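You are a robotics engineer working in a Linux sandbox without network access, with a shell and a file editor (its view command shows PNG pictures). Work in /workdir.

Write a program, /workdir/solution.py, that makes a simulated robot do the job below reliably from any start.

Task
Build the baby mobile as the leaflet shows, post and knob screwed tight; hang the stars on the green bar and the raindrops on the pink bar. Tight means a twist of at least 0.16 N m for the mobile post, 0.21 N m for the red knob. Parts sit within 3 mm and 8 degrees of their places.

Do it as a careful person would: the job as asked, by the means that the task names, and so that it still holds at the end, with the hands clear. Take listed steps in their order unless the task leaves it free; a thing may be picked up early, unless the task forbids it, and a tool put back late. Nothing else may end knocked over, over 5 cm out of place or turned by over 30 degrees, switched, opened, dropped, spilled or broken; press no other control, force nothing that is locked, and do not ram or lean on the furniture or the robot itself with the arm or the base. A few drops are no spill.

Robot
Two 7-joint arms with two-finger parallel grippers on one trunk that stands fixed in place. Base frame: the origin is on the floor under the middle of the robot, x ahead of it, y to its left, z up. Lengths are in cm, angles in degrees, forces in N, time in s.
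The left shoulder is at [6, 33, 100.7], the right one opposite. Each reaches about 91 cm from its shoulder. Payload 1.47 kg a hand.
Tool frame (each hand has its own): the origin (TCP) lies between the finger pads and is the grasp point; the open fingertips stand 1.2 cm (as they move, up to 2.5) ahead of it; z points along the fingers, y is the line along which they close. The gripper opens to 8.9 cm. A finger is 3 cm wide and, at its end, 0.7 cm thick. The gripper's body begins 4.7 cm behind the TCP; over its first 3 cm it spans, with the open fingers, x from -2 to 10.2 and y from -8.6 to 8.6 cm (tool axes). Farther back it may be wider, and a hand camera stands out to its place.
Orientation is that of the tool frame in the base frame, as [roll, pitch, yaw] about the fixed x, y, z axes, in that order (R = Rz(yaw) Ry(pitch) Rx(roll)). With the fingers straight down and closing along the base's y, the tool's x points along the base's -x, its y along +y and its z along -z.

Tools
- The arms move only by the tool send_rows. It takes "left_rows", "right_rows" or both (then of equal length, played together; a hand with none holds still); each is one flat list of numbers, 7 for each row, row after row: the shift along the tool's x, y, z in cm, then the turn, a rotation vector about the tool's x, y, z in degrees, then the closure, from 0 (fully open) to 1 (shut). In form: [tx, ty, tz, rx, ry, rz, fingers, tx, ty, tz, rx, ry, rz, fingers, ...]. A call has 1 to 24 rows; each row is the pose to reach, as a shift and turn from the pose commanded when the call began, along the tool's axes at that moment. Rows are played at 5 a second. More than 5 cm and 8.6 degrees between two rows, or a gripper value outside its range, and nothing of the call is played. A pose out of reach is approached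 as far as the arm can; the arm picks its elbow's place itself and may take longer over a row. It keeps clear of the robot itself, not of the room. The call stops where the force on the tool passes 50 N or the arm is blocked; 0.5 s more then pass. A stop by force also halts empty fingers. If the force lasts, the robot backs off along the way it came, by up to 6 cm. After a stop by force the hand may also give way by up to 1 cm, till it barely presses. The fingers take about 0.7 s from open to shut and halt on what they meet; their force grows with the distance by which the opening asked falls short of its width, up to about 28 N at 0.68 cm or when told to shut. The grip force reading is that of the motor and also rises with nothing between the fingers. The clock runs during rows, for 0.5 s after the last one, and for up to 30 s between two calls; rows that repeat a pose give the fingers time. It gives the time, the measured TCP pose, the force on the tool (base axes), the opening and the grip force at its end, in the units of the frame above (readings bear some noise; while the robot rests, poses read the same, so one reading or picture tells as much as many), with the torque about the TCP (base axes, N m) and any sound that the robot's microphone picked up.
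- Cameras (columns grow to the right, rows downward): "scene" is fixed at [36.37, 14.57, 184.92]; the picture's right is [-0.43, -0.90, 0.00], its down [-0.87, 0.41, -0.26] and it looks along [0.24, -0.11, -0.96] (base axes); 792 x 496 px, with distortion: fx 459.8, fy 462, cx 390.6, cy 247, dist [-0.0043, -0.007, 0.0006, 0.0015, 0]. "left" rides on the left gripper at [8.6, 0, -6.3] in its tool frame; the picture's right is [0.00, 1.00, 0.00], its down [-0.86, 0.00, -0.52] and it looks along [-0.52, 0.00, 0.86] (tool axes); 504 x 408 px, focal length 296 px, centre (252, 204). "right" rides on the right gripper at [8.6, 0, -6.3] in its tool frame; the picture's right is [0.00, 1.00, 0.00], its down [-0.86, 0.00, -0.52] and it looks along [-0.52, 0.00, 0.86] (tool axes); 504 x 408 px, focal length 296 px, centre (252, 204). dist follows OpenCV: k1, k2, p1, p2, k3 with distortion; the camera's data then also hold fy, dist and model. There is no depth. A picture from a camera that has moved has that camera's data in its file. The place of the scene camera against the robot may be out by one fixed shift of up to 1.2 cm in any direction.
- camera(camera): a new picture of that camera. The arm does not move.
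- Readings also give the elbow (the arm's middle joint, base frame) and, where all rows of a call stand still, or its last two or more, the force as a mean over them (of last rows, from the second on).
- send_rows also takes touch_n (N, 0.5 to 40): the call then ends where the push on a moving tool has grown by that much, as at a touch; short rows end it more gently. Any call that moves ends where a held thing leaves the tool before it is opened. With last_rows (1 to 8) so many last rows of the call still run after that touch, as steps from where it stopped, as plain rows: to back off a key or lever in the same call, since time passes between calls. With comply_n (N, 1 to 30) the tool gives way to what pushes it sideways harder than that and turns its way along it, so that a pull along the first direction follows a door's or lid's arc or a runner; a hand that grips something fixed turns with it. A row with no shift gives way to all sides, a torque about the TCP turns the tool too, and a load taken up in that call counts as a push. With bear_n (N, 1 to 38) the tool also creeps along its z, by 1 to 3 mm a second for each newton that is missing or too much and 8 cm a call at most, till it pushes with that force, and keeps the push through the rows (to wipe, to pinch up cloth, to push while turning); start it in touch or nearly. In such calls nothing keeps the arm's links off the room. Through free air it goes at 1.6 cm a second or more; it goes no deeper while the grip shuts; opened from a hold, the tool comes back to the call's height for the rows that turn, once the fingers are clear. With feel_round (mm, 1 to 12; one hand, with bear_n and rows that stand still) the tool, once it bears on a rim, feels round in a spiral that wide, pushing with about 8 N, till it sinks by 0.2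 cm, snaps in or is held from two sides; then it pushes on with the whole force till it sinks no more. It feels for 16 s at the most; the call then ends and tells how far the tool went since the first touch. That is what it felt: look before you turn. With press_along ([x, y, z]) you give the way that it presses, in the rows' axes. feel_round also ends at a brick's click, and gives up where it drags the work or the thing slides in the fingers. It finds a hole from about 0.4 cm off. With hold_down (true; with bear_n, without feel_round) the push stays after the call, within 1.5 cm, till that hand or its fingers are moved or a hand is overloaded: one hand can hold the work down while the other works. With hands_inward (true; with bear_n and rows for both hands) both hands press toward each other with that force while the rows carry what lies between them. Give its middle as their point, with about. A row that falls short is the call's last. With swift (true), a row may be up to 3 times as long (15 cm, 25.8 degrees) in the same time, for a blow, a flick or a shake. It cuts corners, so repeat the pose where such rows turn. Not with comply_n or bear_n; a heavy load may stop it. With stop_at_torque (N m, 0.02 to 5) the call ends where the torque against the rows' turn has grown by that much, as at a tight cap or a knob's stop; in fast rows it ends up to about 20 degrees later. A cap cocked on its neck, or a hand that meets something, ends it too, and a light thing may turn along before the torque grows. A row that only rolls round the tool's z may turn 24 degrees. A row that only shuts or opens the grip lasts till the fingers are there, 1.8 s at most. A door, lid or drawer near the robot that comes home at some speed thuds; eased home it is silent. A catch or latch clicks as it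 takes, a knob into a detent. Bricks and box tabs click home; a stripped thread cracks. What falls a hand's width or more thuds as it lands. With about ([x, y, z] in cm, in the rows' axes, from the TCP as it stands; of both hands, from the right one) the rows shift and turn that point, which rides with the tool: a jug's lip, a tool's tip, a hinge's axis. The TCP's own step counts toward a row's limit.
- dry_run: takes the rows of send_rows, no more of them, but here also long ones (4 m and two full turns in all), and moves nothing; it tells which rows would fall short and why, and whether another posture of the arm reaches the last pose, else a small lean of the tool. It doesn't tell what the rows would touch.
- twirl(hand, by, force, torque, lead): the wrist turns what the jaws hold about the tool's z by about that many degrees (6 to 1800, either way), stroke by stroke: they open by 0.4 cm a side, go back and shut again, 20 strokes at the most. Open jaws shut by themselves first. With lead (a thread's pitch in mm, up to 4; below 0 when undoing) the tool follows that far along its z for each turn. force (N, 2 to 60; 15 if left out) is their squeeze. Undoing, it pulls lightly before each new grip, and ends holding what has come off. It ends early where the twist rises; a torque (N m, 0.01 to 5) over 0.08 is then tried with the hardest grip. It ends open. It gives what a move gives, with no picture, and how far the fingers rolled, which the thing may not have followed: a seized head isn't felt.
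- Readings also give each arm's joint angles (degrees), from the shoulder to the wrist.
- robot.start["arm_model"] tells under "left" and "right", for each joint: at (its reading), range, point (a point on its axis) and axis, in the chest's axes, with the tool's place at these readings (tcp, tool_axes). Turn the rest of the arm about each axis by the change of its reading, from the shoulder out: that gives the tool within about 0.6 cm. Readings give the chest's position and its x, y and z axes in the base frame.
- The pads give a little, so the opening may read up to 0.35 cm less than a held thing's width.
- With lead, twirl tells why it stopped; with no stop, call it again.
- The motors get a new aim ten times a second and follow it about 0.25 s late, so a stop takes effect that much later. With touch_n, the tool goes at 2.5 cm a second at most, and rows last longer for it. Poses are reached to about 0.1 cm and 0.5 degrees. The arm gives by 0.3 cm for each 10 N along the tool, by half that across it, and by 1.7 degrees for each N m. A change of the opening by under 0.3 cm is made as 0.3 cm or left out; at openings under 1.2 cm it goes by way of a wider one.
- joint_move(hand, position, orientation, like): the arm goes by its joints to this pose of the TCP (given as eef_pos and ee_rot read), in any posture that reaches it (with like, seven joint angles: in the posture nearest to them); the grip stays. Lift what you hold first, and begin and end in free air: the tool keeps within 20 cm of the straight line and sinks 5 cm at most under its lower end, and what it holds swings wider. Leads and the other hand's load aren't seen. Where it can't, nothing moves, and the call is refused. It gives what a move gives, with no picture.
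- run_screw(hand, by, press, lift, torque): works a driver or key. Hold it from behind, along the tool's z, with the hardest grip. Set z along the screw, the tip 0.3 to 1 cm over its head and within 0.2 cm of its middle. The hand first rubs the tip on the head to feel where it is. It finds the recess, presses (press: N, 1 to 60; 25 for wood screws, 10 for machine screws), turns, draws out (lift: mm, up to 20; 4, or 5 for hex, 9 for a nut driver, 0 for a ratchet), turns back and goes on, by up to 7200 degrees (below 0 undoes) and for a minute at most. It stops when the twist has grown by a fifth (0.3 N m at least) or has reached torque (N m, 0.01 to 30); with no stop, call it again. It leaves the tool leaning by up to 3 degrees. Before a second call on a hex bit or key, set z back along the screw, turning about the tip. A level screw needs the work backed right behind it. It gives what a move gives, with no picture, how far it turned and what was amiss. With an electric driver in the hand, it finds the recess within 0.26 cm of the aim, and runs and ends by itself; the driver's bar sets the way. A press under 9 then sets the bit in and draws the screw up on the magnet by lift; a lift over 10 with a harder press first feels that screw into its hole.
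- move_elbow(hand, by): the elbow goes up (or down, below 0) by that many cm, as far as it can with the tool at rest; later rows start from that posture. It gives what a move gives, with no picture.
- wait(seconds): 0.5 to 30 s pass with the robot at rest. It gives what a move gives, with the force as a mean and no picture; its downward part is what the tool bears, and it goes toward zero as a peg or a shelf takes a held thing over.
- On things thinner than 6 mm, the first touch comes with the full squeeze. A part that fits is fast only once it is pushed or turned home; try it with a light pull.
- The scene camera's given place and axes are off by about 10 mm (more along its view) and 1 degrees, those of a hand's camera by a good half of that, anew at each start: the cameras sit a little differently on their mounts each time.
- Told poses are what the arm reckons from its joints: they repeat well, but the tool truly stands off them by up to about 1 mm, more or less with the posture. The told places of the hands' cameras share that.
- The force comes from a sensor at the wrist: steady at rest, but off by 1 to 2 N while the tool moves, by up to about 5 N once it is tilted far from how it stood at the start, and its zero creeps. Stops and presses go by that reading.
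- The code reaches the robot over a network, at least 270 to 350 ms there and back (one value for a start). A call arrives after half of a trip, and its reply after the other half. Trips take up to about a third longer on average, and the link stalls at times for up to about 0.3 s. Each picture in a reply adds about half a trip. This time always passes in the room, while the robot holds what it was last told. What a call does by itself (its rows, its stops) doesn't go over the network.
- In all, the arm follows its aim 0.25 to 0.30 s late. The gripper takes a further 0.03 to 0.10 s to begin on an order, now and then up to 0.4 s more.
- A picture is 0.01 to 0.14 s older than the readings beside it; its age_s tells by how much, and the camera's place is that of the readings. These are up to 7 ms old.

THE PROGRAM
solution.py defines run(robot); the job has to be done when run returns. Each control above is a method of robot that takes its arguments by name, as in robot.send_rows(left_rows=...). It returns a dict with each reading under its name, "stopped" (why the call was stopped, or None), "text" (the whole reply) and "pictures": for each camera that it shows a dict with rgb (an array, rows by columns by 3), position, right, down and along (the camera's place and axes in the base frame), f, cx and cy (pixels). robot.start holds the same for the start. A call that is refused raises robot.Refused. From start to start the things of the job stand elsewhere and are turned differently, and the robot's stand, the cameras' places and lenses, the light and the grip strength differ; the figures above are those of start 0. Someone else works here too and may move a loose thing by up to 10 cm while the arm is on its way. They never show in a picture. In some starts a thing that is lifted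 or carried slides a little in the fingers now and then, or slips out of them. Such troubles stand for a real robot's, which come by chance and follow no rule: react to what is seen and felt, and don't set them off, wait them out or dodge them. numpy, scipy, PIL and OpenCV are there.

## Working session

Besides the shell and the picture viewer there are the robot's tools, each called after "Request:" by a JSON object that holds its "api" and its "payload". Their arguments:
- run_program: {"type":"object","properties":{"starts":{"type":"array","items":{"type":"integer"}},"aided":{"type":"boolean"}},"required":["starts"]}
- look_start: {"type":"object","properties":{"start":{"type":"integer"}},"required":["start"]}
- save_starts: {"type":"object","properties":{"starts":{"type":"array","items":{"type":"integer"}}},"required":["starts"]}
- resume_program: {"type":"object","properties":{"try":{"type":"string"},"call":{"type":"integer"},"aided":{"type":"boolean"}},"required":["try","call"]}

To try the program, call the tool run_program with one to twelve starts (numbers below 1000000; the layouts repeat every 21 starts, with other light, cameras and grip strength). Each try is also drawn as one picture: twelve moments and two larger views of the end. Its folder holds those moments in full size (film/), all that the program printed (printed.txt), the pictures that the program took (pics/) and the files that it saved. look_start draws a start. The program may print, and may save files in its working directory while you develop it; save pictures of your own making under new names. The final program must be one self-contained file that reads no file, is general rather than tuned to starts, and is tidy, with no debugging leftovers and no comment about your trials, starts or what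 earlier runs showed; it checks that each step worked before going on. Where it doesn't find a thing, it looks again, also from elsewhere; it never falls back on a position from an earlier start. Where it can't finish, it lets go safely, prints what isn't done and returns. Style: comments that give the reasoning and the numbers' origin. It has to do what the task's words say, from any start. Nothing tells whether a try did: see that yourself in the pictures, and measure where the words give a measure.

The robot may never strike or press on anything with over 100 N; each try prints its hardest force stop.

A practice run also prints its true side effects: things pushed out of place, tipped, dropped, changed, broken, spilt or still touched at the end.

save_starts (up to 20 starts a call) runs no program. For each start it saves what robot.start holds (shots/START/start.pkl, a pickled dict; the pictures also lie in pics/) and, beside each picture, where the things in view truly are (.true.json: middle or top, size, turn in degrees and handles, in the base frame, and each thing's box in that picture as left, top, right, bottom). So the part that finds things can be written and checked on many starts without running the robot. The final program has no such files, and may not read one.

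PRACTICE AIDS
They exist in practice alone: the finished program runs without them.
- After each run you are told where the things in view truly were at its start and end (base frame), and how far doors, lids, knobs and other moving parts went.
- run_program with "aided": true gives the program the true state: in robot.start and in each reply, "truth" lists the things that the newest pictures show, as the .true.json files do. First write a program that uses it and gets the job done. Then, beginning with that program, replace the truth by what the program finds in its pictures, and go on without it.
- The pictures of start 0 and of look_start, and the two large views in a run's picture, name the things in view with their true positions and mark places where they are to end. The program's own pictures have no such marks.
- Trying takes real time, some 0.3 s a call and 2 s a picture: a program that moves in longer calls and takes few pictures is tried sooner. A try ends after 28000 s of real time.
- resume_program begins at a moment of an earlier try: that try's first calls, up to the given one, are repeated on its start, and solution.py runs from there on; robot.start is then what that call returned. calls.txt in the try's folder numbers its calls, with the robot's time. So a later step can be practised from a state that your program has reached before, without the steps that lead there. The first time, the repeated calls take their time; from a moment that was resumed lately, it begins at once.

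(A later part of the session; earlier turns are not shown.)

```bash
cd /workdir; cat m/2_vision.py
```

```text
# ---------------------------------------------------------------- pictures

# Hue (middle, half-width) and the saturation at which a colour starts and is sure, once the table
# has been balanced to grey. Pink is washed out to pale lilac where the light glances off it.
HUES = {'wood': (34, 13, 0.22, 0.38), 'yellow': (50, 9, 0.30, 0.50), 'green': (120, 30, 0.15, 0.35),
        'blue': (205, 20, 0.22, 0.42), 'pink': (325, 26, 0.08, 0.25), 'red': (2, 11, 0.35, 0.58)}


def tint(colour, rgb):
    """How much each pixel looks like that colour, from 0 to 1; the table is (1, 1, 1)."""
    hue, saturation, value = np.moveaxis(cv2.cvtColor(rgb, cv2.COLOR_RGB2HSV), -1, 0)
    if colour in HUES:
        middle, width, faint, sure = HUES[colour]
        return (ramp(np.abs(wrap(hue - middle)), width + 5, width - 3)
                * ramp(saturation, faint, sure) * ramp(value, 0.1, 0.25))
    if colour == 'ink':
        return ramp(saturation, 0.25, 0.45)
    if colour == 'black':
        return ramp(value, 0.7, 0.3)
    if colour == 'grey':
        return ramp(saturation, 0.2, 0.1) * ramp(value, 0.3, 0.5) * ramp(value, 1.45, 1.25)
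    # Upright paper catches less light than the white drum's top.
    return ramp(saturation, 0.3, 0.2) * ramp(value, 1.03, 1.2 if colour == 'paper' else 1.4)


def in_work_area(points, nearest=40, farthest=115, spread=72):
    """Whether points lie in the sector ahead of the robot where its table can be."""
    distance = norm(points[..., :2])
    return (distance > nearest) & (distance < farthest) & (np.abs(heading(points)) < spread)


class Camera:
    """A camera's pose in the frame that carries it: as told, and a correction that is fitted."""

    def __init__(self, picture, carrier=np.eye(4)):
        self.told = inverse(carrier) @ frame(picture['along'], picture['right'], picture['position'])
        self.error = np.eye(4)


class View:
    """One picture, with the pose of the tool that took it and that tool's fingers."""

    def __init__(self, picture, camera, tool=np.eye(4), fingers=()):
        self.camera, self.tool, self.fingers = camera, tool, list(fingers)
        self.matrix = np.array([[picture['f'], 0, picture['cx'] - 0.5],
                                [0, picture.get('fy', picture['f']), picture['cy'] - 0.5], [0, 0, 1]])
        self.rgb = picture['rgb'].astype(np.float32)
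        if 'dist' in picture:
            self.rgb = cv2.undistort(self.rgb, self.matrix, np.asarray(picture['dist']))
        self.size = np.array(self.rgb.shape[1::-1])
        self.rgb /= np.float32(self.table_colour())

    def without_fingers(self):
        view = copy.copy(self)
        view.fingers = []
        return view

    def table_colour(self):
        """The grey table shows this picture's colour cast and exposure."""
        pixels = np.mgrid[:self.size[0]:4, :self.size[1]:4].reshape(2, -1).T
        rays, eye = self.rays(pixels) @ self.pose[:3, :3].T, place(self.pose)
        spots = eye + rays * ((TABLE - eye[2]) / np.minimum(rays[:, 2:], -1e-3))
        on_table = in_work_area(spots, 58, 95, 55)
        colours = self.rgb[pixels[:, 1], pixels[:, 0]][on_table if on_table.mean() > 0.1 else ...]
        colours = np.vstack([colours[colours.min(1) > 45], (128, 128, 128)])
        hues, cast = colours / colours.mean(1, keepdims=True), np.ones(3)
        for spread in (0.25, 0.12, 0.06):
            distance = norm(hues - cast)
            grey = distance <= max(spread, distance.min())
            cast = np.median(hues[grey], 0)
        return cast * np.median(colours[grey].mean(1))

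    @property
    def pose(self):
        return self.tool @ self.camera.told @ self.camera.error

    def pixels(self, local):
        """Pixels of points in the camera's frame; those behind it land outside the picture."""
        scaled = local / np.maximum(local[..., 2:], 1e-3)
        return np.where(local[..., 2:] > 1, (scaled @ self.matrix.T)[..., :2], -1e4)

    def project(self, points):
        return self.pixels(carry(inverse(self.pose), points))

    def rays(self, pixels):
        """Rays in the camera's frame, each of depth 1."""
        return np.c_[pixels, np.ones(len(pixels))] @ inverse(self.matrix).T

    def inside(self, pixels, border=5):
        return ((pixels > border) & (pixels < self.size - 1 - border)).all(-1)

    def sample(self, layer, points):
        """A layer's values at the points' pixels; zero outside the picture."""
        column, row = np.moveaxis(np.clip(self.project(points) + 1.5, 0, self.size + 1).astype(int), -1, 0)
        return np.pad(layer, 1)[row, column]

    def uncovered(self, bodies):
        """1 for the pixels that show neither these bodies nor the fingers."""
        layer = np.ones(self.rgb.shape[:2], np.float32)
        for body in (*bodies, *self.fingers):
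            for piece in body.shape.pieces:
                local = carry(inverse(self.pose) @ body.seen_from(self), piece.corners)
                if local[:, 2].max() > 1.5:
                    pixels = self.pixels(np.maximum(local, (-np.inf, -np.inf, 1.5)))
                    cv2.fillConvexPoly(layer, cv2.convexHull(np.int32(pixels + 0.5)), 0)
        return layer

    def cast(self, pixels, bodies):
        """Depth and colour of the first piece along each pixel's ray."""
        rays = self.rays(pixels)
        depth, colour = np.full(len(rays), np.inf), np.full(len(rays), '', 'U8')
        for body in (*bodies, *self.fingers):
            to_body = inverse(body.seen_from(self)) @ self.pose
            eye, ways = place(to_body), rays @ to_body[:3, :3].T
            lines = unit(ways)

            def passing(solid):
                offset = solid.centre - eye
                return np.flatnonzero(offset @ offset - (lines @ offset) ** 2 < solid.radius ** 2)

            for piece in body.shape.pieces if len(passing(body.shape)) else ():
                near = passing(piece)
                slope = ways[near] @ piece.planes[:, :3].T + 1e-12
                reach = -(piece.planes[:, :3] @ eye + piece.planes[:, 3]) / slope
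                enter = np.where(slope < 0, reach, 0).max(1)
                hit = (enter < np.where(slope > 0, reach, np.inf).min(1)) & (enter < depth[near])
                depth[near[hit]], colour[near[hit]] = enter[hit], piece.colour
        return depth, colour


# ---------------------------------------------------------------- fitting outlines to edges

class Outline:
    """Points of a body's outline that a view should show, each with the colours on its two sides."""

    def __init__(self, view, body, others):
        self.view, self.body = view, body
        edges, colours = body.shape.edges, body.shape.edge_colours
        eye = np.r_[place(inverse(body.seen_from(view)) @ view.pose), 1]
        rim = ((edges[:, 9:13] @ eye > 0) != (edges[:, 13:17] @ eye > 0)) & (colours != 'mask')
        self.edges, inner = edges[rim], colours[rim]
        local, pixels, normals = self.projected()
        keep = np.flatnonzero(view.inside(pixels))
        keep = keep[thin(np.c_[pixels[keep], np.round(normals[keep]) * 2.5], 2.5)]
        depth, outer = view.cast(pixels[keep] + 1.5 * normals[keep], [body, *others])
        shown = (depth > local[keep, 2] - 0.3) & (outer != inner[keep]) & (outer != 'mask')
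        self.edges, self.inner, self.outer = self.edges[keep[shown]], inner[keep[shown]], outer[shown]

    def projected(self):
        """The points in the camera's frame, their pixels, and their outward normals in the picture."""
        pose = inverse(self.view.pose) @ self.body.seen_from(self.view)
        local = carry(pose, self.edges[:, :3])
        across = np.cross(local, self.edges[:, 3:6] @ pose[:3, :3].T)
        across *= np.sign(np.sum(across * (local - carry(pose, self.edges[:, 6:9])), 1))[:, None]
        return local, self.view.pixels(local), unit(across[:, :2])

    def search(self, reach):
        """Looks for each point's edge within reach (cm) along its normal.

        Returns the points, normals, offsets in pixels, and how convincing each edge is (0 to 1).
        """
        local, pixels, normals = self.projected()
        step = np.maximum(reach * self.view.matrix[0, 0] / np.maximum(local[:, 2], 1) / 12, 0.5)
        along = np.arange(-16, 17) * step[:, None]
        spots = (pixels[:, None] + along[..., None] * normals[:, None]).astype(np.float32)
        rgb = cv2.remap(self.view.rgb, spots[..., 0], spots[..., 1], cv2.INTER_LINEAR,
                        borderMode=cv2.BORDER_REPLICATE)
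        # Shading darkens a part's side and the table at its foot, so hue tells more than brightness.
        hues = 1.5 * rgb / (rgb.mean(-1, keepdims=True) + 0.5)
        signal = np.where(np.isin(self.inner, list(HUES))[:, None, None], hues, rgb)
        change = norm(signal[:, 5:-3] - signal[:, 3:-5])
        # The right edge has the part's colour on its inner side only; a hole, on its outer side.
        fits = np.full(change.shape, 0.7)
        for colour in {*self.inner, *self.outer} & {*HUES, 'white', 'paper', 'black'}:
            score = tint(colour, rgb)
            drop = score[:, :-8] - score[:, 8:]
            fits[self.inner == colour] = drop[self.inner == colour]
            mouth = (self.inner == 'hole') & (self.outer == colour)
            fits[mouth] = 0.5 - 0.5 * drop[mouth]
        merit = np.sqrt(change) * (np.maximum(fits, 0) + 0.15)
        best = (merit * (1 - 0.5 * np.linspace(-1, 1, 25) ** 2)).argmax(1)
        rows = np.arange(len(best))
        window = np.clip(best[:, None] + np.arange(-2, 3), 0, 24)
        weights = change[rows[:, None], window] ** 4 + 1e-12
        offset = ((weights * window).sum(1) / weights.sum(1) - 12) * step
        return local, normals, offset, ramp(merit[rows, best], 0.05, 0.25)


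class Fit(namedtuple('Fit', 'body good bad')):
    """A fitted body, and how many of its outline points do and do not lie on an edge."""

    @property
    def support(self):
        return self.good / (self.good + self.bad + 5)

    @property
    def worth(self):
        """For comparing fits of one thing: few misses tell more than many hits."""
        return self.good ** 0.5 * self.support ** 3


# How far a pose may well be off: three shifts, and three turns about the body's middle.
FIXED = (1e-4,) * 6
LEVEL = (1, 1, 1e-4, 1e-4, 1e-4, 15)  # on the table, as it lay before
LYING = (1, 1, 0.1, 0.7, 0.7, 15)     # on the table
LEANING = (1.5, 1.5, 1, 12, 12, 15)   # on some other part
GRIPPED = (0.6, 0.1, 0.5, 2, 8, 2)    # between the pads, in the tool's axes
STANDING = (1, 1, 0.1, 0.3, 0.3, 10)  # the mobile
UPRIGHT = (1, 1, 0.3, 0.3, 0.3, 1)    # a screw on its stud


def fit(bodies, slacks, views, others=(), reaches=(1.2, 0.6, 0.3, 0.15), camera=None):
    """Moves the bodies' outlines onto the edges in the views, by robust least squares.

    Returns a Fit for each body and leaves the given ones as they are. A camera that is given
    has its error fitted too.
    """
    first, bodies = bodies, [body.at(body.pose) for body in bodies]
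    slack = np.r_[np.ravel(slacks), (0.6, 0.6, 0.6, 0.7, 0.7, 0.7) if camera else FIXED]
    for reach in reaches:
        outlines = [(k, Outline(view, body, [b for b in (*bodies, *others) if b is not body]))
                    for k, body in enumerate(bodies) for view in views]
        for _ in range(3):
            pairs = [(b.middle - a.middle, b.pose @ inverse(a.pose)) for a, b in zip(first, bodies)]
            error = camera.error if camera else np.eye(4)
            moved = np.concatenate([np.r_[offset, rotation_vector(turned)]
                                    for offset, turned in pairs + [(place(error), error)]])
            matrix, vector = np.diag(slack ** -2.0), -moved / slack ** 2
            good, bad = np.zeros((2, len(bodies)))
            for k, outline in outlines:
                if not len(outline.edges):
                    continue
                view, body = outline.view, bodies[k]
                local, normals, offset, merit = outline.search(reach)
                scale = view.matrix[0, 0] / np.maximum(local[:, 2], 1)
                pull = np.c_[normals, -np.sum(normals * local[:, :2], 1) / local[:, 2]] * scale[:, None]
                to_camera = inverse(view.pose) @ body.seen_from(view) @ inverse(body.pose)
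                lever = local - carry(to_camera, body.middle[None])
                rows = np.zeros((len(local), len(slack)))
                rows[:, 6 * k:6 * k + 3] = pull @ to_camera[:3, :3]
                rows[:, 6 * k + 3:6 * k + 6] = np.radians(np.cross(lever, pull) @ to_camera[:3, :3])
                rows[:, -6:] = -np.c_[pull, np.radians(np.cross(local, pull))]
                # Neighbouring points share their errors, so each counts as if it were 2 px off.
                spread = 0.7 + 0.35 * reach * scale
                weight = merit / (1 + (offset / spread) ** 2) ** 2 / (1.3 + spread) ** 2
                matrix += rows.T @ (rows * weight[:, None])
                vector += rows.T @ (offset * weight)
                agree = merit * ramp(np.abs(offset) - 0.04 * scale, 2.0, 1.0)
                good[k] += agree.sum()
                bad[k] += (1 - agree).sum()
            steps = np.linalg.solve(matrix, vector).reshape(-1, 6)
            for body, step in zip(bodies, steps):
                body.pose = shift(step[:3]) @ swing(body.pose, body.middle, step[3:])
            if camera:
                camera.error = camera.error @ shift(steps[-1, :3]) @ turn(steps[-1, 3:])
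    return [Fit(*values) for values in zip(bodies, good, bad)]


def refit(body, views, others, reaches=(1.2, 0.6, 0.3, 0.15)):
    """Fits a loose body as it lay, or leaning on something if two views clearly say so."""
    result, = fit([body], [LYING], views, others, reaches)
    if len(views) > 1 and result.support < 0.9:
        leaning, = fit([body], [LEANING], views, others, (2.0, *reaches))
        if leaning.worth > 1.25 * result.worth and leaning.support > 0.7:
            return leaning
    return result


# ---------------------------------------------------------------- finding things

def probes(shape, rest):
    """Points on the top of a resting shape, and points on the table around it."""
    skin = carry(rest, np.vstack([0.85 * p.skin + 0.15 * p.centre for p in shape.pieces
                                  if p.colour == shape.colour]))
    inner = skin[skin[:, 2] > 0.3 * skin[:, 2].max()]
    footprint = carry(rest, shape.skin) * (X + Y)
    cell = max(0.7, shape.radius / 8)
    around = grid(shape.radius + 2 * cell, 0.4)
    outer = around[np.abs(cKDTree(footprint).query(around)[0] - 1.3 * cell) < 0.2]
    return inner[thin(inner, cell)], outer[thin(outer, 1.5 * cell)] + 0.5 * Z


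def guesses(view, shape, others, spots):
    """(score, pose) for ways the shape may lie on the spots: its colour on it, grey round it."""
    shown = view.uncovered(others)
    own, grey = tint(shape.colour, view.rgb) * shown, tint('grey', view.rgb) * shown
    spots = spots[thin(spots, max(0.6, shape.radius / 12))]
    found = []
    for rest in shape.rests:
        inner, outer = probes(shape, rest)
        cross = carry(rest, shape.centre[None]) + 0.9 * np.array([X, Y, -X, -Y, 0 * Z])
        ring = carry(SPINS, np.array([(shape.radius + 1.5) * X]))[:, 0]
        near = spots[view.sample(own, spots[:, None] + cross).max(1) > 0.3]
        near = near[view.sample(grey, near[:, None] + ring).mean(1) > 0.12]
        upright = len(shape.twins) > 2 and abs(rest[2, 2]) > 0.9
        yaws = turns(Z, [0] if upright else np.arange(0, 360, np.clip(100 / shape.radius, 6, 30)))
        scores = np.array([
            view.sample(1.5 * own - 0.5 * shown, near[:, None] + carry(yaw, inner)).mean(1)
            + view.sample(0.5 * grey - own, near[:, None] + carry(yaw, outer)).mean(1) for yaw in yaws])
        for _ in range(2 if len(near) else 0):
            j, i = np.unravel_index(scores.argmax(), scores.shape)
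            found.append((scores[j, i], shift(near[i]) @ yaws[j] @ rest))
            scores[np.ix_(yaws[:, 0, :2] @ yaws[j, 0, :2] > 0, norm(near - near[i]) < shape.radius)] = -1
    return found


def leaflet_guesses(view, shape, others, spots):
    """Its paper is as pale as the robot's arms, so the leaflet is known by its printed pictures."""
    def on_sheet(*rows):  # (height, places across), read off a picture of it
        return np.array([(x, (z - 0.3) * LEAN, z) for z, xs in rows for x in xs])

    printed = on_sheet((19, (-17, -13)), (12.6, (-15, -5, 5, 15)), (9.7, (-15, -5, 5, 15)),
                       (6.3, (-10,)), (4.2, (9, 11)), (2.3, (-10,)))
    blank = on_sheet((2, (-19, -15, -4, 0, 4, 16, 19)), (5.5, (-19, -15, -4, 16, 19)))
    paper, grey = tint('paper', view.rgb) * view.uncovered(others), tint('grey', view.rgb)
    ink = cv2.dilate(tint('ink', view.rgb), np.ones((5, 5), np.uint8))
    spots = spots[thin(spots, 1.0)]
    spots = spots[view.sample(paper, spots + 3 * Z) > 0.2]
    if not len(spots):
        return []
    poses = (shift(spots)[:, None] @ turns(Z, range(-160, -10, 3))).reshape(-1, 4, 4)
    scores = (view.sample(ink, carry(poses, printed)).mean(1)
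              * view.sample(paper * (1 - ink), carry(poses, blank)).mean(1)
              * view.sample(grey, carry(poses, np.outer(range(-18, 19, 6), X) - 2 * Y)).mean(1))
    return [(scores.max() ** (1 / 3), poses[scores.argmax()])]


def locate(body, views, others, spots):
    """The best Fit of the body on any of the spots, or None if it is not in the views."""
    guess = leaflet_guesses if body.shape is LEAFLET else guesses
    found = [each for view in views for each in guess(view, body.shape, others, spots)]
    found.sort(key=lambda each: -each[0])
    best, most, rests = None, 0, []
    reaches = (max(1.2, body.shape.radius / 8), 1.0, 0.5, 0.15)
    for score, pose in found:
        rests.append(body.shape.rest_of(pose))
        if score > max(0.3, 0.6 * found[0][0]) and rests.count(rests[-1]) <= 3:
            result = refit(body.at(pose), views, others, reaches)
            # Some rests differ only in a hole or notch; the usual one wins unless the edges object.
            worth = result.worth * score ** 0.5 * (1 if rests[-1] else 1.1)
            if result.support > 0.45 and worth > most:
                best, most = result, worth
    return best
```

```bash
cd /workdir; cat m/4_bench.py m/5_handle.py
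```

```text
# ---------------------------------------------------------------- knowing where things are

SPOTS = grid(115, 0.6)[in_work_area(grid(115, 0.6))] + TABLE * Z
CLOSE = 0.55  # the share of an outline that has to lie on edges for a fit to be believed


class Bench:
    """The two arms, and what is known about the things on the table."""

    def __init__(self, robot):
        self.robot = robot
        self.arms = [Arm(robot, 'left'), Arm(robot, 'right')]
        self.scene_camera = Camera(robot.start['pictures']['scene'])
        self.leaflet, self.mobile = Body('leaflet', LEAFLET), Body('foot', FOOT)
        self.post, self.drum, self.knob = Body('post', POST), Body('drum', DRUM), Body('knob', KNOB)
        self.green, self.pink = Body('green bar', GREEN), Body('pink bar', PINK)
        # Large things come first, so that small ones are not sought in their colours.
        self.bodies = [self.leaflet, self.mobile, self.green, self.pink, self.post,
                       Body('star', STAR), Body('star', STAR), Body('raindrop', RAINDROP),
                       Body('raindrop', RAINDROP), self.knob, self.drum]
        self.table = None

    def others(self, *bodies):
        return [b for b in self.bodies if b.pose is not None and not b.holder and b not in bodies]

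    def hiding(self, body):
        """All that may hide the body from a hand's camera."""
        return self.others(body) + [a.held for a in self.arms if a.held and a.held is not body]

    def off_table(self, points):
        """How far points are outside the part of the table that is known to be there."""
        return (points[..., :2] @ self.table[:, :2].T + self.table[:, 2]).max(-1)

    def nearest_arm(self, point):
        return min(self.arms, key=lambda arm: level_distance(arm.chain.shoulder, point))

    # ------------------------------------------------------------ going places

    def go(self, arm, goal):
        """Moves an arm clear of everything, once the other one is out of its way."""
        for other in self.arms:
            if other is not arm:
                self.park(other)
        self.travel(arm, goal)

    def travel(self, arm, goal):
        # A part that is dropped beyond the table's edge is lost for good.
        rows = arm.route(goal, Room(self.others()),
                         lambda points: np.maximum(self.off_table(points), 0).sum(1))
        if rows is None:
            arm.missed.append(goal)
            raise Trouble(f'the {arm.side} arm has no free way')
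        arm.play(rows)
        if abs(arm.joints[2]) > 25:  # the elbow has swung out on the way
            arm.read(self.robot.move_elbow(hand=arm.side, by=15))

    def park(self, arm):
        if not arm.parked:
            self.travel(arm, arm.parking)
            arm.park()

    # ------------------------------------------------------------ looking

    def scene(self):
        return View(self.robot.camera(camera='scene')['pictures']['scene'], self.scene_camera)

    def sought(self, body, views, others, near=None, reach=15):
        """The best Fit of the body near a point or anywhere, or None."""
        spots = SPOTS if near is None else SPOTS[level_distance(SPOTS, near) < reach]
        if body is not self.mobile:
            if self.mobile.pose is not None:  # it may have fallen on the foot
                spots = spots + np.outer(level_distance(spots, place(self.mobile.pose)) < 6.5, 2.4 * Z)
            return locate(body, views, others, spots)
        result = locate(Body('foot', FOOT), views, others, spots)
        if result is None or body.shape is FOOT:
            return result
        return self.turned(shift(place(result.body.pose) - place(body.pose)) @ body.pose, views, others)

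    def turned(self, pose, views, others):
        """The best Fit of the mobile at this place, whichever way its bars point by now."""
        yaws = [0] if self.green in self.bodies else range(-90, 90, 15)
        return max((fit([self.mobile.at(each)], [STANDING], views, others, (2, 1, 0.5, 0.15))[0]
                    for each in pose @ turns(Z, yaws)), key=lambda each: each.worth)

    def believe(self, body, result, sure=True):
        """Takes over a fitted pose if the edges support it."""
        if result is None or result.support < (CLOSE if sure else 0.45):
            return False
        body.pose, body.sure = result.body.pose, sure
        if body is self.mobile:
            body.pose = frame(Z, body.pose[:3, 0], place(body.pose) * (X + Y) + TABLE * Z)
        return True

    def survey(self):
        """Finds everything, and learns how the three cameras really sit."""
        for arm in self.arms:
            arm.park()
            arm.fingers(OPEN)
        scene = self.scene()
        for body in self.bodies:
            self.believe(body, self.sought(body, [scene], self.others(body)), sure=False)
        views = [view for arm in self.arms for view in self.calibrate(arm)]
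        for body in self.bodies[1:]:
            near = None if body.pose is None else body.middle
            nearest = views if near is None else sorted(
                views, key=lambda view: level_distance(place(view.tool), near))[:4]
            seen = [b for b in self.others(body) if b.sure or b is self.leaflet]
            self.believe(body, self.sought(body, nearest, seen, near, 7))
        seen = [body for body in self.bodies if body.sure]
        if len(seen) < 5:
            raise Trouble('too few parts are in sight')
        fit(seen, [FIXED] * len(seen), [scene], (), (4, 3, 2, 1.2, 0.6, 0.3), self.scene_camera)
        if not any(self.believe(self.leaflet, self.sought(self.leaflet, each, seen), sure=False)
                   for each in ([scene], views)):
            raise Trouble('the leaflet is not in sight')
        # The table lies under all that rests on it; only the post may overhang its edge.
        points = [b.middle[None] if b is self.post else carry(b.pose, b.shape.corners)
                  for b in self.others()]
        self.table = ConvexHull(np.vstack(points)[:, :2]).equations

    def calibrate(self, arm):
        """Four views from one spot, a quarter roll apart.

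        The camera's error turns with the hand while the parts stay put, so the fit can tell the
        two apart. The fingers, whose place is known, tie the camera to the tool.
        """
        middles = np.array([b.middle for b in self.others(self.leaflet)] + [65 * X])
        out = middles[np.argsort(level_distance(middles, arm.chain.shoulder))[:5]].mean(0)
        out = (out - arm.chain.shoulder) * (X + Y)
        spot = arm.chain.shoulder * (X + Y) + unit(out) * min(norm(out), 56) + (TABLE + 24) * Z
        self.go(arm, arm.upright(spot, -135))
        views = [arm.look()]
        for _ in range(3):
            arm.roll_to(arm.pose @ turn(90 * Z), 90)
            views.append(arm.look())
        fingers, bare = views[0].fingers, [view.without_fingers() for view in views]
        fit(fingers, [FIXED] * 2, bare, (), (1.6, 1.2, 0.6, 0.3, 0.15), arm.camera)
        seen = []
        for body in self.others(self.leaflet):
            result = self.sought(body, views, seen + [b for b in self.others() if b is self.leaflet],
                                 body.middle, 7)
            seen += [result.body] if result else []
        slacks = [LEANING if body.shape is POST else LYING for body in seen]
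        fit(seen + fingers, slacks + [FIXED] * 2, bare, camera=arm.camera)
        return views

    def refresh(self, view, *apart):
        """Checks that the things in view are where they were; someone may have moved one."""
        for body in self.others(*apart):
            if not view.inside(view.project(body.middle[None]))[0]:
                continue
            result, = fit([body], [LEVEL], [view], self.hiding(body), (0.6, 0.3, 0.15))
            if result.support > CLOSE or result.bad < 40 or body is self.leaflet:
                continue
            if not self.believe(body, self.sought(body, [view], self.hiding(body), body.middle)):
                self.believe(body, self.sought(body, [self.scene()], self.others(body), body.middle),
                             sure=False)

    def sight(self, body, views):
        """Measures a loose body in close views; it is sought round its place if it is not there."""
        result = refit(body, views, self.hiding(body))
        if result.support < 0.8:  # it may even have moved between the views
            again = self.sought(body, views[-1:], self.hiding(body), body.middle)
            if again and again.support > result.support + 0.1:
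                result = again
        if not self.believe(body, result):
            body.sure = False
            raise Trouble(f'the {body.name} is not where it was')

    def inspect(self, point):
        """Views of the point from two sides, by the nearer hand."""
        arm = self.nearest_arm(point)
        out = unit((point - arm.chain.shoulder) * (X + Y))
        ways = np.vstack([frame(out * np.sin(tilt) - Z * np.cos(tilt), out) @ turns(Z, range(0, 360, 30))
                          for tilt in np.radians((0, 20, 40))])
        rays = carry(ways @ arm.camera.told, np.outer((28, 36, 48), Z))
        poses = (shift(point - rays) @ ways[:, None]).reshape(-1, 4, 4)
        lines = point - place(poses @ arm.camera.told)
        # The post may stand upright where it is not known to be, so the hand then stays above it.
        lowest = TABLE + (12 if self.post.sure else 27)
        free = (Room(self.others()).hand_gap(poses, arm.gap) > 3) & (place(poses)[:, 2] > lowest)
        prices = np.where(free, arm.strain(poses) + norm(lines) / 15, np.inf)
        views = []
        for _ in range(2):
            best = prices.argmin()
            if prices[best] < np.inf:
                self.go(arm, poses[best])
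                views.append(arm.look())
                prices += 3 * ramp(angle_between(lines, lines[best]), 45, 0)
        return views

    def find(self, body):
        """Looks from the scene camera, where the body was last, then all over the table."""
        for arm in self.arms:
            self.park(arm)
        hint = self.sought(body, [self.scene()], self.others(body))
        points = [b.middle for b in (hint and hint.body, body) if b and b.pose is not None]
        points = [point * (X + Y) + TABLE * Z for point in points]
        points += [spot for spot in grid(100, 25) + TABLE * Z if self.off_table(spot) < 12]
        for point in points:
            views = self.inspect(point)
            others = self.others(body)
            results = [self.sought(body, views, others)] if views else []
            if views and level_distance(point, place(self.mobile.pose)) < 25:
                results += self.perched(body, views)
            if self.believe(body, max(filter(None, results), key=lambda r: r.worth, default=None)):
                return
        raise Trouble(f'the {body.name} is nowhere to be seen')

    def perched(self, body, views):
        """Fits of the body on the mobile, where it may have landed on or over its place."""
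        yaws = range(-90, 90, 15) if body in (self.green, self.pink) else [0]
        return [fit([body.at(self.mobile.pose @ shift(height * Z) @ seat @ yaw)], [LEANING], views,
                    self.others(body))[0]
                for seat in PLACES.get(body.shape, ()) for height in (0, 1.2) for yaw in turns(Z, yaws)]


# ---------------------------------------------------------------- taking and putting down

BACK = 5.0      # the straight way of the empty hand to and from a part
LIFT = 5.0 * Z  # the straight way of a part from and to the table
NEAR = 61.0     # within this distance of its shoulder a hand works upright over the mobile
FLOOR = 0.24    # the least height of the fingers over the table

# A place for a part in the mobile's frame, the way to it from free air, and its price.
Goal = namedtuple('Goal', 'seat entry price')
# What a part is fetched for. Screws have to be held from above, on their axis.
Errand = namedtuple('Errand', 'arms goals screw')


def usable(arm, room, pose, entry, holds, enough=np.inf):
    """The holds that work for a part at this pose, with what they cost there.

    The hand has to fit round the part, come and go along its own axis, and take the part along
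    the entry. The cheapest holds are checked first, until there are enough.
    """
    tools = pose @ holds.poses
    prices = np.full(holds.count, np.inf)
    for width in np.unique(holds.widths):
        balls = np.vstack([hand_balls(width), hand_balls(width + SPARE)])
        same = np.flatnonzero(holds.widths == width)
        lowest = (tools[same, 2, :3] @ balls[:, :3].T - balls[:, 3]).min(1) + tools[same, 2, 3]
        prices[same[lowest > TABLE + FLOOR]] = 0
    for stations in (tools, tools @ shift(-BACK * Z), shift(entry) @ tools):
        left = prices < np.inf
        prices[left] = np.maximum(prices[left], arm.strain(stations[left]) if left.any() else 0)
    # A camera below the fingers looks up, away from the table and its plain background.
    holds = holds.dearer(prices + 2 * ramp(tools[:, 2, 0], -0.2, -0.8))
    prices = np.full(holds.count, np.inf)
    for first in range(0, holds.count, 200):
        batch = holds.where(slice(first, first + 200))
        tools = pose @ batch.poses
        gaps = room.gap(*arm.chain.links(arm.chain.solve(tools)[0])) - 1.5
        for width in np.unique(batch.widths):
            same = batch.widths == width
            for share in (0, 0.5, 1):
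                empty, loaded = tools[same] @ shift(-share * BACK * Z), shift(share * entry) @ tools[same]
                gaps[same] = np.min([gaps[same], room.hand_gap(empty, width + SPARE, False),
                                     room.hand_gap(loaded, width, False)], 0)
        prices[first:first + 200] = np.where(gaps > 0.35, 2.5 * ramp(gaps, 2, 0.35) ** 2, np.inf)
        if np.isfinite(prices).sum() >= enough:
            break
    return holds.dearer(prices)


def on_axis(holds):
    """The holds from above whose TCP is on the part's axis, as nearly as a real grip gets."""
    return holds.where((holds.poses[:, 2, 2] < -0.99) & (norm(place(holds.poses)[:, :2]) < 0.55))


def cheapest(options):
    """The option whose last item, a Holds, has the lowest price; None if all are empty."""
    return min((option for option in options if option[-1].count),
               key=lambda option: option[-1].prices[0], default=None)


class Handling(Bench):
    """Gets parts into a hand in the way that their next step needs."""

    def way_out(self, body):
        """How a loose part leaves its place: up, or off the peg that it hangs on."""
        if body.pose[2, 3] < TABLE + 15:
            return LIFT * (body is not self.mobile)
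        if body.shape in (STAR, RAINDROP):
            return 4 * unit((place(body.pose) - place(self.mobile.pose)) * (X + Y))
        return (TABLE + 28 - body.pose[2, 3]) * Z

    def ways_to_take(self, arm, body, room, holds):
        """Those of the holds that work where the body lies; if it is in a hand, the one it has."""
        if not body.holder:
            return usable(arm, room, body.pose, self.way_out(body), holds)
        own = Holds(inverse(body.pose)[None], np.array([arm.gap]), np.zeros(1))
        return own.where(np.array([body.holder is arm]))

    def plan(self, body, errand, room, mobile=None):
        """The cheapest (arm, goal, holds) that gets the body to a goal in one go, or None."""
        pose = (mobile or self.mobile).pose
        suitable = on_axis if errand.screw else lambda holds: holds
        options = []
        for arm in errand.arms:
            holds = suitable(self.ways_to_take(arm, body, room, suitable(holds_of(body.shape))))
            options += [(arm, goal, usable(arm, room, pose @ goal.seat, pose[:3, :3] @ goal.entry,
                                           holds.dearer(goal.price), 60)) for goal in errand.goals]
        return cheapest(options)

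    def fetch(self, body, errand):
        """Gets the body into a hand that can take it to a goal; returns that arm and goal."""
        for _ in range(12):
            if not body.holder and not body.sure:
                self.find(body)
            firm = not body.holder or self.check_grip(body.holder, body.holder.look())
            plan = firm and self.plan(body, errand, Room(self.others(body)))
            if not plan:
                self.move_aside(body, errand)
            elif body.holder:
                return plan[:2]
            else:
                self.take(plan[0], body, plan[2])
        raise Trouble(f'there is no way to hold the {body.name}')

    def take(self, arm, body, wanted):
        """Looks from afar and from near, grips the body by one of the holds, and lifts it."""
        holds, views = wanted, []
        for back in (14, BACK, BACK, BACK, BACK):
            station = body.pose @ holds.poses[:1] @ shift(-back * Z)
            if back > BACK and (arm.strain(station) > 3 or Room(self.others()).hand_gap(station, OPEN) < 2):
                continue
            arm.fingers(holds.widths[0] + SPARE)
            self.go(arm, station[0])
            views = views[-1:] + [arm.look()]
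            self.sight(body, views)
            self.refresh(views[-1], body)
            holds = self.ways_to_take(arm, body, Room(self.others(body)), wanted)
            if not holds.count:
                raise Trouble(f'the {body.name} cannot be taken as planned')
            steps = inverse(arm.pose) @ body.pose @ holds.poses @ shift(-BACK * Z)
            astray = norm(place(steps)) / 1.5 + norm(rotation_vector(steps)) / 12
            best = (holds.prices + 0.3 * astray).argmin()
            holds = holds.where([best])
            if astray[best] < 1.5:
                break
        else:
            raise Trouble(f'the {body.name} does not stay put')
        grasp, width, way_out = body.pose @ holds.poses[0], holds.widths[0], self.way_out(body)
        arm.fingers(width + SPARE)
        arm.line(grasp @ shift(-(BACK - 1) * Z))
        arm.approach(grasp)
        if not arm.grip(width):
            body.sure = False
            raise Trouble(f'the fingers did not get the {body.name}')
        # The pads centre the part and square it up; along them it stays where it lay.
        short = inverse(arm.pose) @ grasp
        body.pose = shift(place(short) * (X + Z)) @ turn(rotation_vector(short) * Y) @ inverse(holds.poses[0])
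        body.holder, arm.held = arm, body
        result, = fit([body], [GRIPPED], [arm.look()], self.others())
        arm.first_seen = result.body.pose if result.support > CLOSE else body.pose
        arm.gripped = body.pose = body.pose if alike(body.pose, arm.first_seen, 0.4, 4) else arm.first_seen
        arm.line(shift(way_out) @ arm.pose, 1.5)

    def check_grip(self, arm, view):
        """Measures how the part sits between the pads, since it may have slid or swung.

        One view from so near is off by up to 2 mm, but always alike: only the change since the
        first view of this grip counts.
        """
        body, others = arm.held, self.others()
        result, = fit([body.at(arm.first_seen)], [GRIPPED], [view], others)
        if result.support < 0.8:
            slides = itertools.product((-1, 0, 1), (0, 1), (-25, 0, 25))
            poses = [shift((x, 0, z)) @ swing(body.pose, 2 * Z, angle * Y) for x, z, angle in slides]
            result = max((result, *(fit([body.at(pose)], [GRIPPED], [view], others)[0] for pose in poses)),
                         key=lambda each: each.worth)
        if not self.believe(body, result):
            return False
        still = alike(body.pose, arm.first_seen, 0.12, 1)
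        body.pose = arm.gripped if still else body.pose @ inverse(arm.first_seen) @ arm.gripped
        return True

    def release(self, arm):
        """Lets go and backs off; returns a view of what was let go."""
        arm.unload()
        arm.let_go(BACK)
        return arm.look()

    def free_places(self, body, user, keep_clear):
        """(price, pose) of places on the table from which the user can take it, cheapest first."""
        here = carry(body.holder.pose, body.middle[None])[0] if body.holder else body.middle
        spots = grid(100, 2.5) + TABLE * Z
        spots = spots[self.off_table(spots) < -2]
        prices = (0.3 * np.maximum(np.abs(level_distance(spots, user.chain.shoulder) - 52) - 7, 0)
                  + 0.02 * level_distance(spots, here))
        for thing in (self.mobile, *keep_clear):  # the hand needs room there
            prices += 4 / (1 + len(keep_clear)) * ramp(level_distance(spots, place(thing.pose)), 26, 10)
        room, found = Room(self.others(body) + keep_clear), []
        for number, rest in enumerate(body.shape.rests):
            for yaw in turns(Z, range(0, 360, 30)):
                poses = shift(spots) @ yaw @ rest
                core = 0.6 * body.shape.corners + 0.4 * body.shape.centre
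                gaps = room.body_gap(poses, body.shape, False)
                total = prices + 4 * number + 3 * ramp(gaps, 4, 1.5)
                good = np.flatnonzero((gaps > 1.5) & (self.off_table(carry(poses, core)).max(1) < 0))
                good = good[np.argsort(total[good])]
                good = good[np.sort(thin(spots[good], 7))[:8]]
                found += zip(total[good], poses[good])
        return sorted(found, key=lambda each: each[0])

    def move_aside(self, body, errand, keep_clear=()):
        """Puts the body where the errand can be done from, or else at least somewhere better."""
        room = Room(self.others(body))
        ways = {arm: self.ways_to_take(arm, body, room, holds_of(body.shape)) for arm in self.arms}
        if not any(holds.count for holds in ways.values()):
            return self.push(body)
        user = min(errand.arms, key=lambda arm: level_distance(arm.chain.shoulder, self.mobile.middle))
        places, options = iter(self.free_places(body, user, list(keep_clear))), []
        for price, pose in places:
            option = cheapest((arm, pose, usable(arm, room, pose, LIFT, holds.dearer(price), 60))
                              for arm, holds in ways.items())
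            options += [option] if option else []
            if len(options) == 30:
                break
        if not options:
            if body.holder:
                raise Trouble(f'there is no place for the {body.name}')
            return self.push(body)
        options.sort(key=lambda option: option[2].prices[0])
        onward = (option for option in options
                  if keep_clear or self.plan(Body(body.name, body.shape, option[1]), errand, room))
        arm, pose, holds = next(onward, options[0])
        if not body.holder:
            self.take(arm, body, holds)
        self.set_down(arm, pose)

    def set_down(self, arm, pose):
        body = arm.held
        self.go(arm, shift(LIFT) @ pose @ inverse(body.pose))
        view = arm.look()
        self.check_grip(arm, view)
        self.refresh(view)
        if Room(self.others()).body_gap(pose[None], body.shape, False) < 0.7:
            raise Trouble(f'the place for the {body.name} is taken')
        goal = pose @ inverse(body.pose)
        arm.line(shift(1.0 * Z) @ goal, 1.5)
        if not arm.feel(shift(-0.8 * Z) @ goal, 0.12):
            raise Trouble(f'the {body.name} did not meet the table')
        view = self.release(arm)
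        body.pose = pose
        self.sight(body, [view])

    def push(self, body, distance=5.0):
        """Nudges a part that cannot be gripped toward the robot, or away from its neighbours."""
        arm = self.nearest_arm(body.middle)
        room, own = Room(self.others(body)), Room([body])
        out = unit((body.middle - arm.chain.shoulder) * (X + Y))
        skin, tips = carry(body.pose, body.shape.skin), hand_balls(0)
        best, lowest = None, np.inf
        for way in carry(turns(Z, range(0, 360, 30)), -out[None])[:, 0]:
            moved = shift(np.outer(np.linspace(0, distance, 6), way))
            gaps, after = room.body_gap(moved @ body.pose, body.shape, False), body.middle + distance * way
            if gaps.min() < min(gaps[0], 1) - 0.2 or self.off_table(after) > max(self.off_table(body.middle), 0):
                continue
            across = np.cross(Z, way)
            breadth = np.ptp(skin @ across)
            for share, tilt, roll in itertools.product(
                    (0, -0.3, 0.3) if breadth > 12 else (0,), np.radians((0, 15, 30, 42)), range(0, 360, 90)):
                tool = frame(out * np.sin(tilt) - Z * np.cos(tilt), way) @ turn(roll * Z)
                height = TABLE + 0.4 - (carry(tool, tips[:, :3])[:, 2] - tips[:, 3]).min()
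                behind = (body.middle + share * breadth * across) * (X + Y) + height * Z - np.outer(
                    np.arange(body.shape.radius + 6, 0, -0.4), way) - carry(tool, fingertip(0) * Z[None]) * (X + Y)
                free = np.minimum.accumulate(own.hand_gap(shift(behind) @ tool, 0, False)) > 1.0
                start = shift(behind[max(free.sum() - 1, 0)]) @ tool
                path = np.vstack([shift([LIFT]) @ start, shift(way) @ moved @ start, [start]])
                price = (arm.strain(path).max() + 2 * abs(share) - 0.5 * gaps[-1]
                         + 0.4 * max(level_distance(after, arm.chain.shoulder) - NEAR, 0))
                if price < lowest and free[0] and not free[-1] and min(
                        room.hand_gap(path, 0, False).min(),
                        room.gap(*arm.chain.links(arm.chain.solve(path)[0])).min() - 1) > 0.5:
                    best, lowest = path, price
        if best is None:
            raise Trouble(f'the {body.name} is out of reach')
        above, end, start = best[0], best[-2], best[-1]
        arm.fingers(0)
        self.go(arm, above)
        was = body.middle
        self.sight(body, [arm.look()])
        if level_distance(was, body.middle) < 0.7:
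            arm.approach(start)
            arm.feel(end, 0.4, 8)
            body.pose = shift((place(arm.pose) - place(start)) * 0.8) @ body.pose
            body.sure = False
            arm.line(shift(LIFT) @ arm.pose @ shift(-Z))
```

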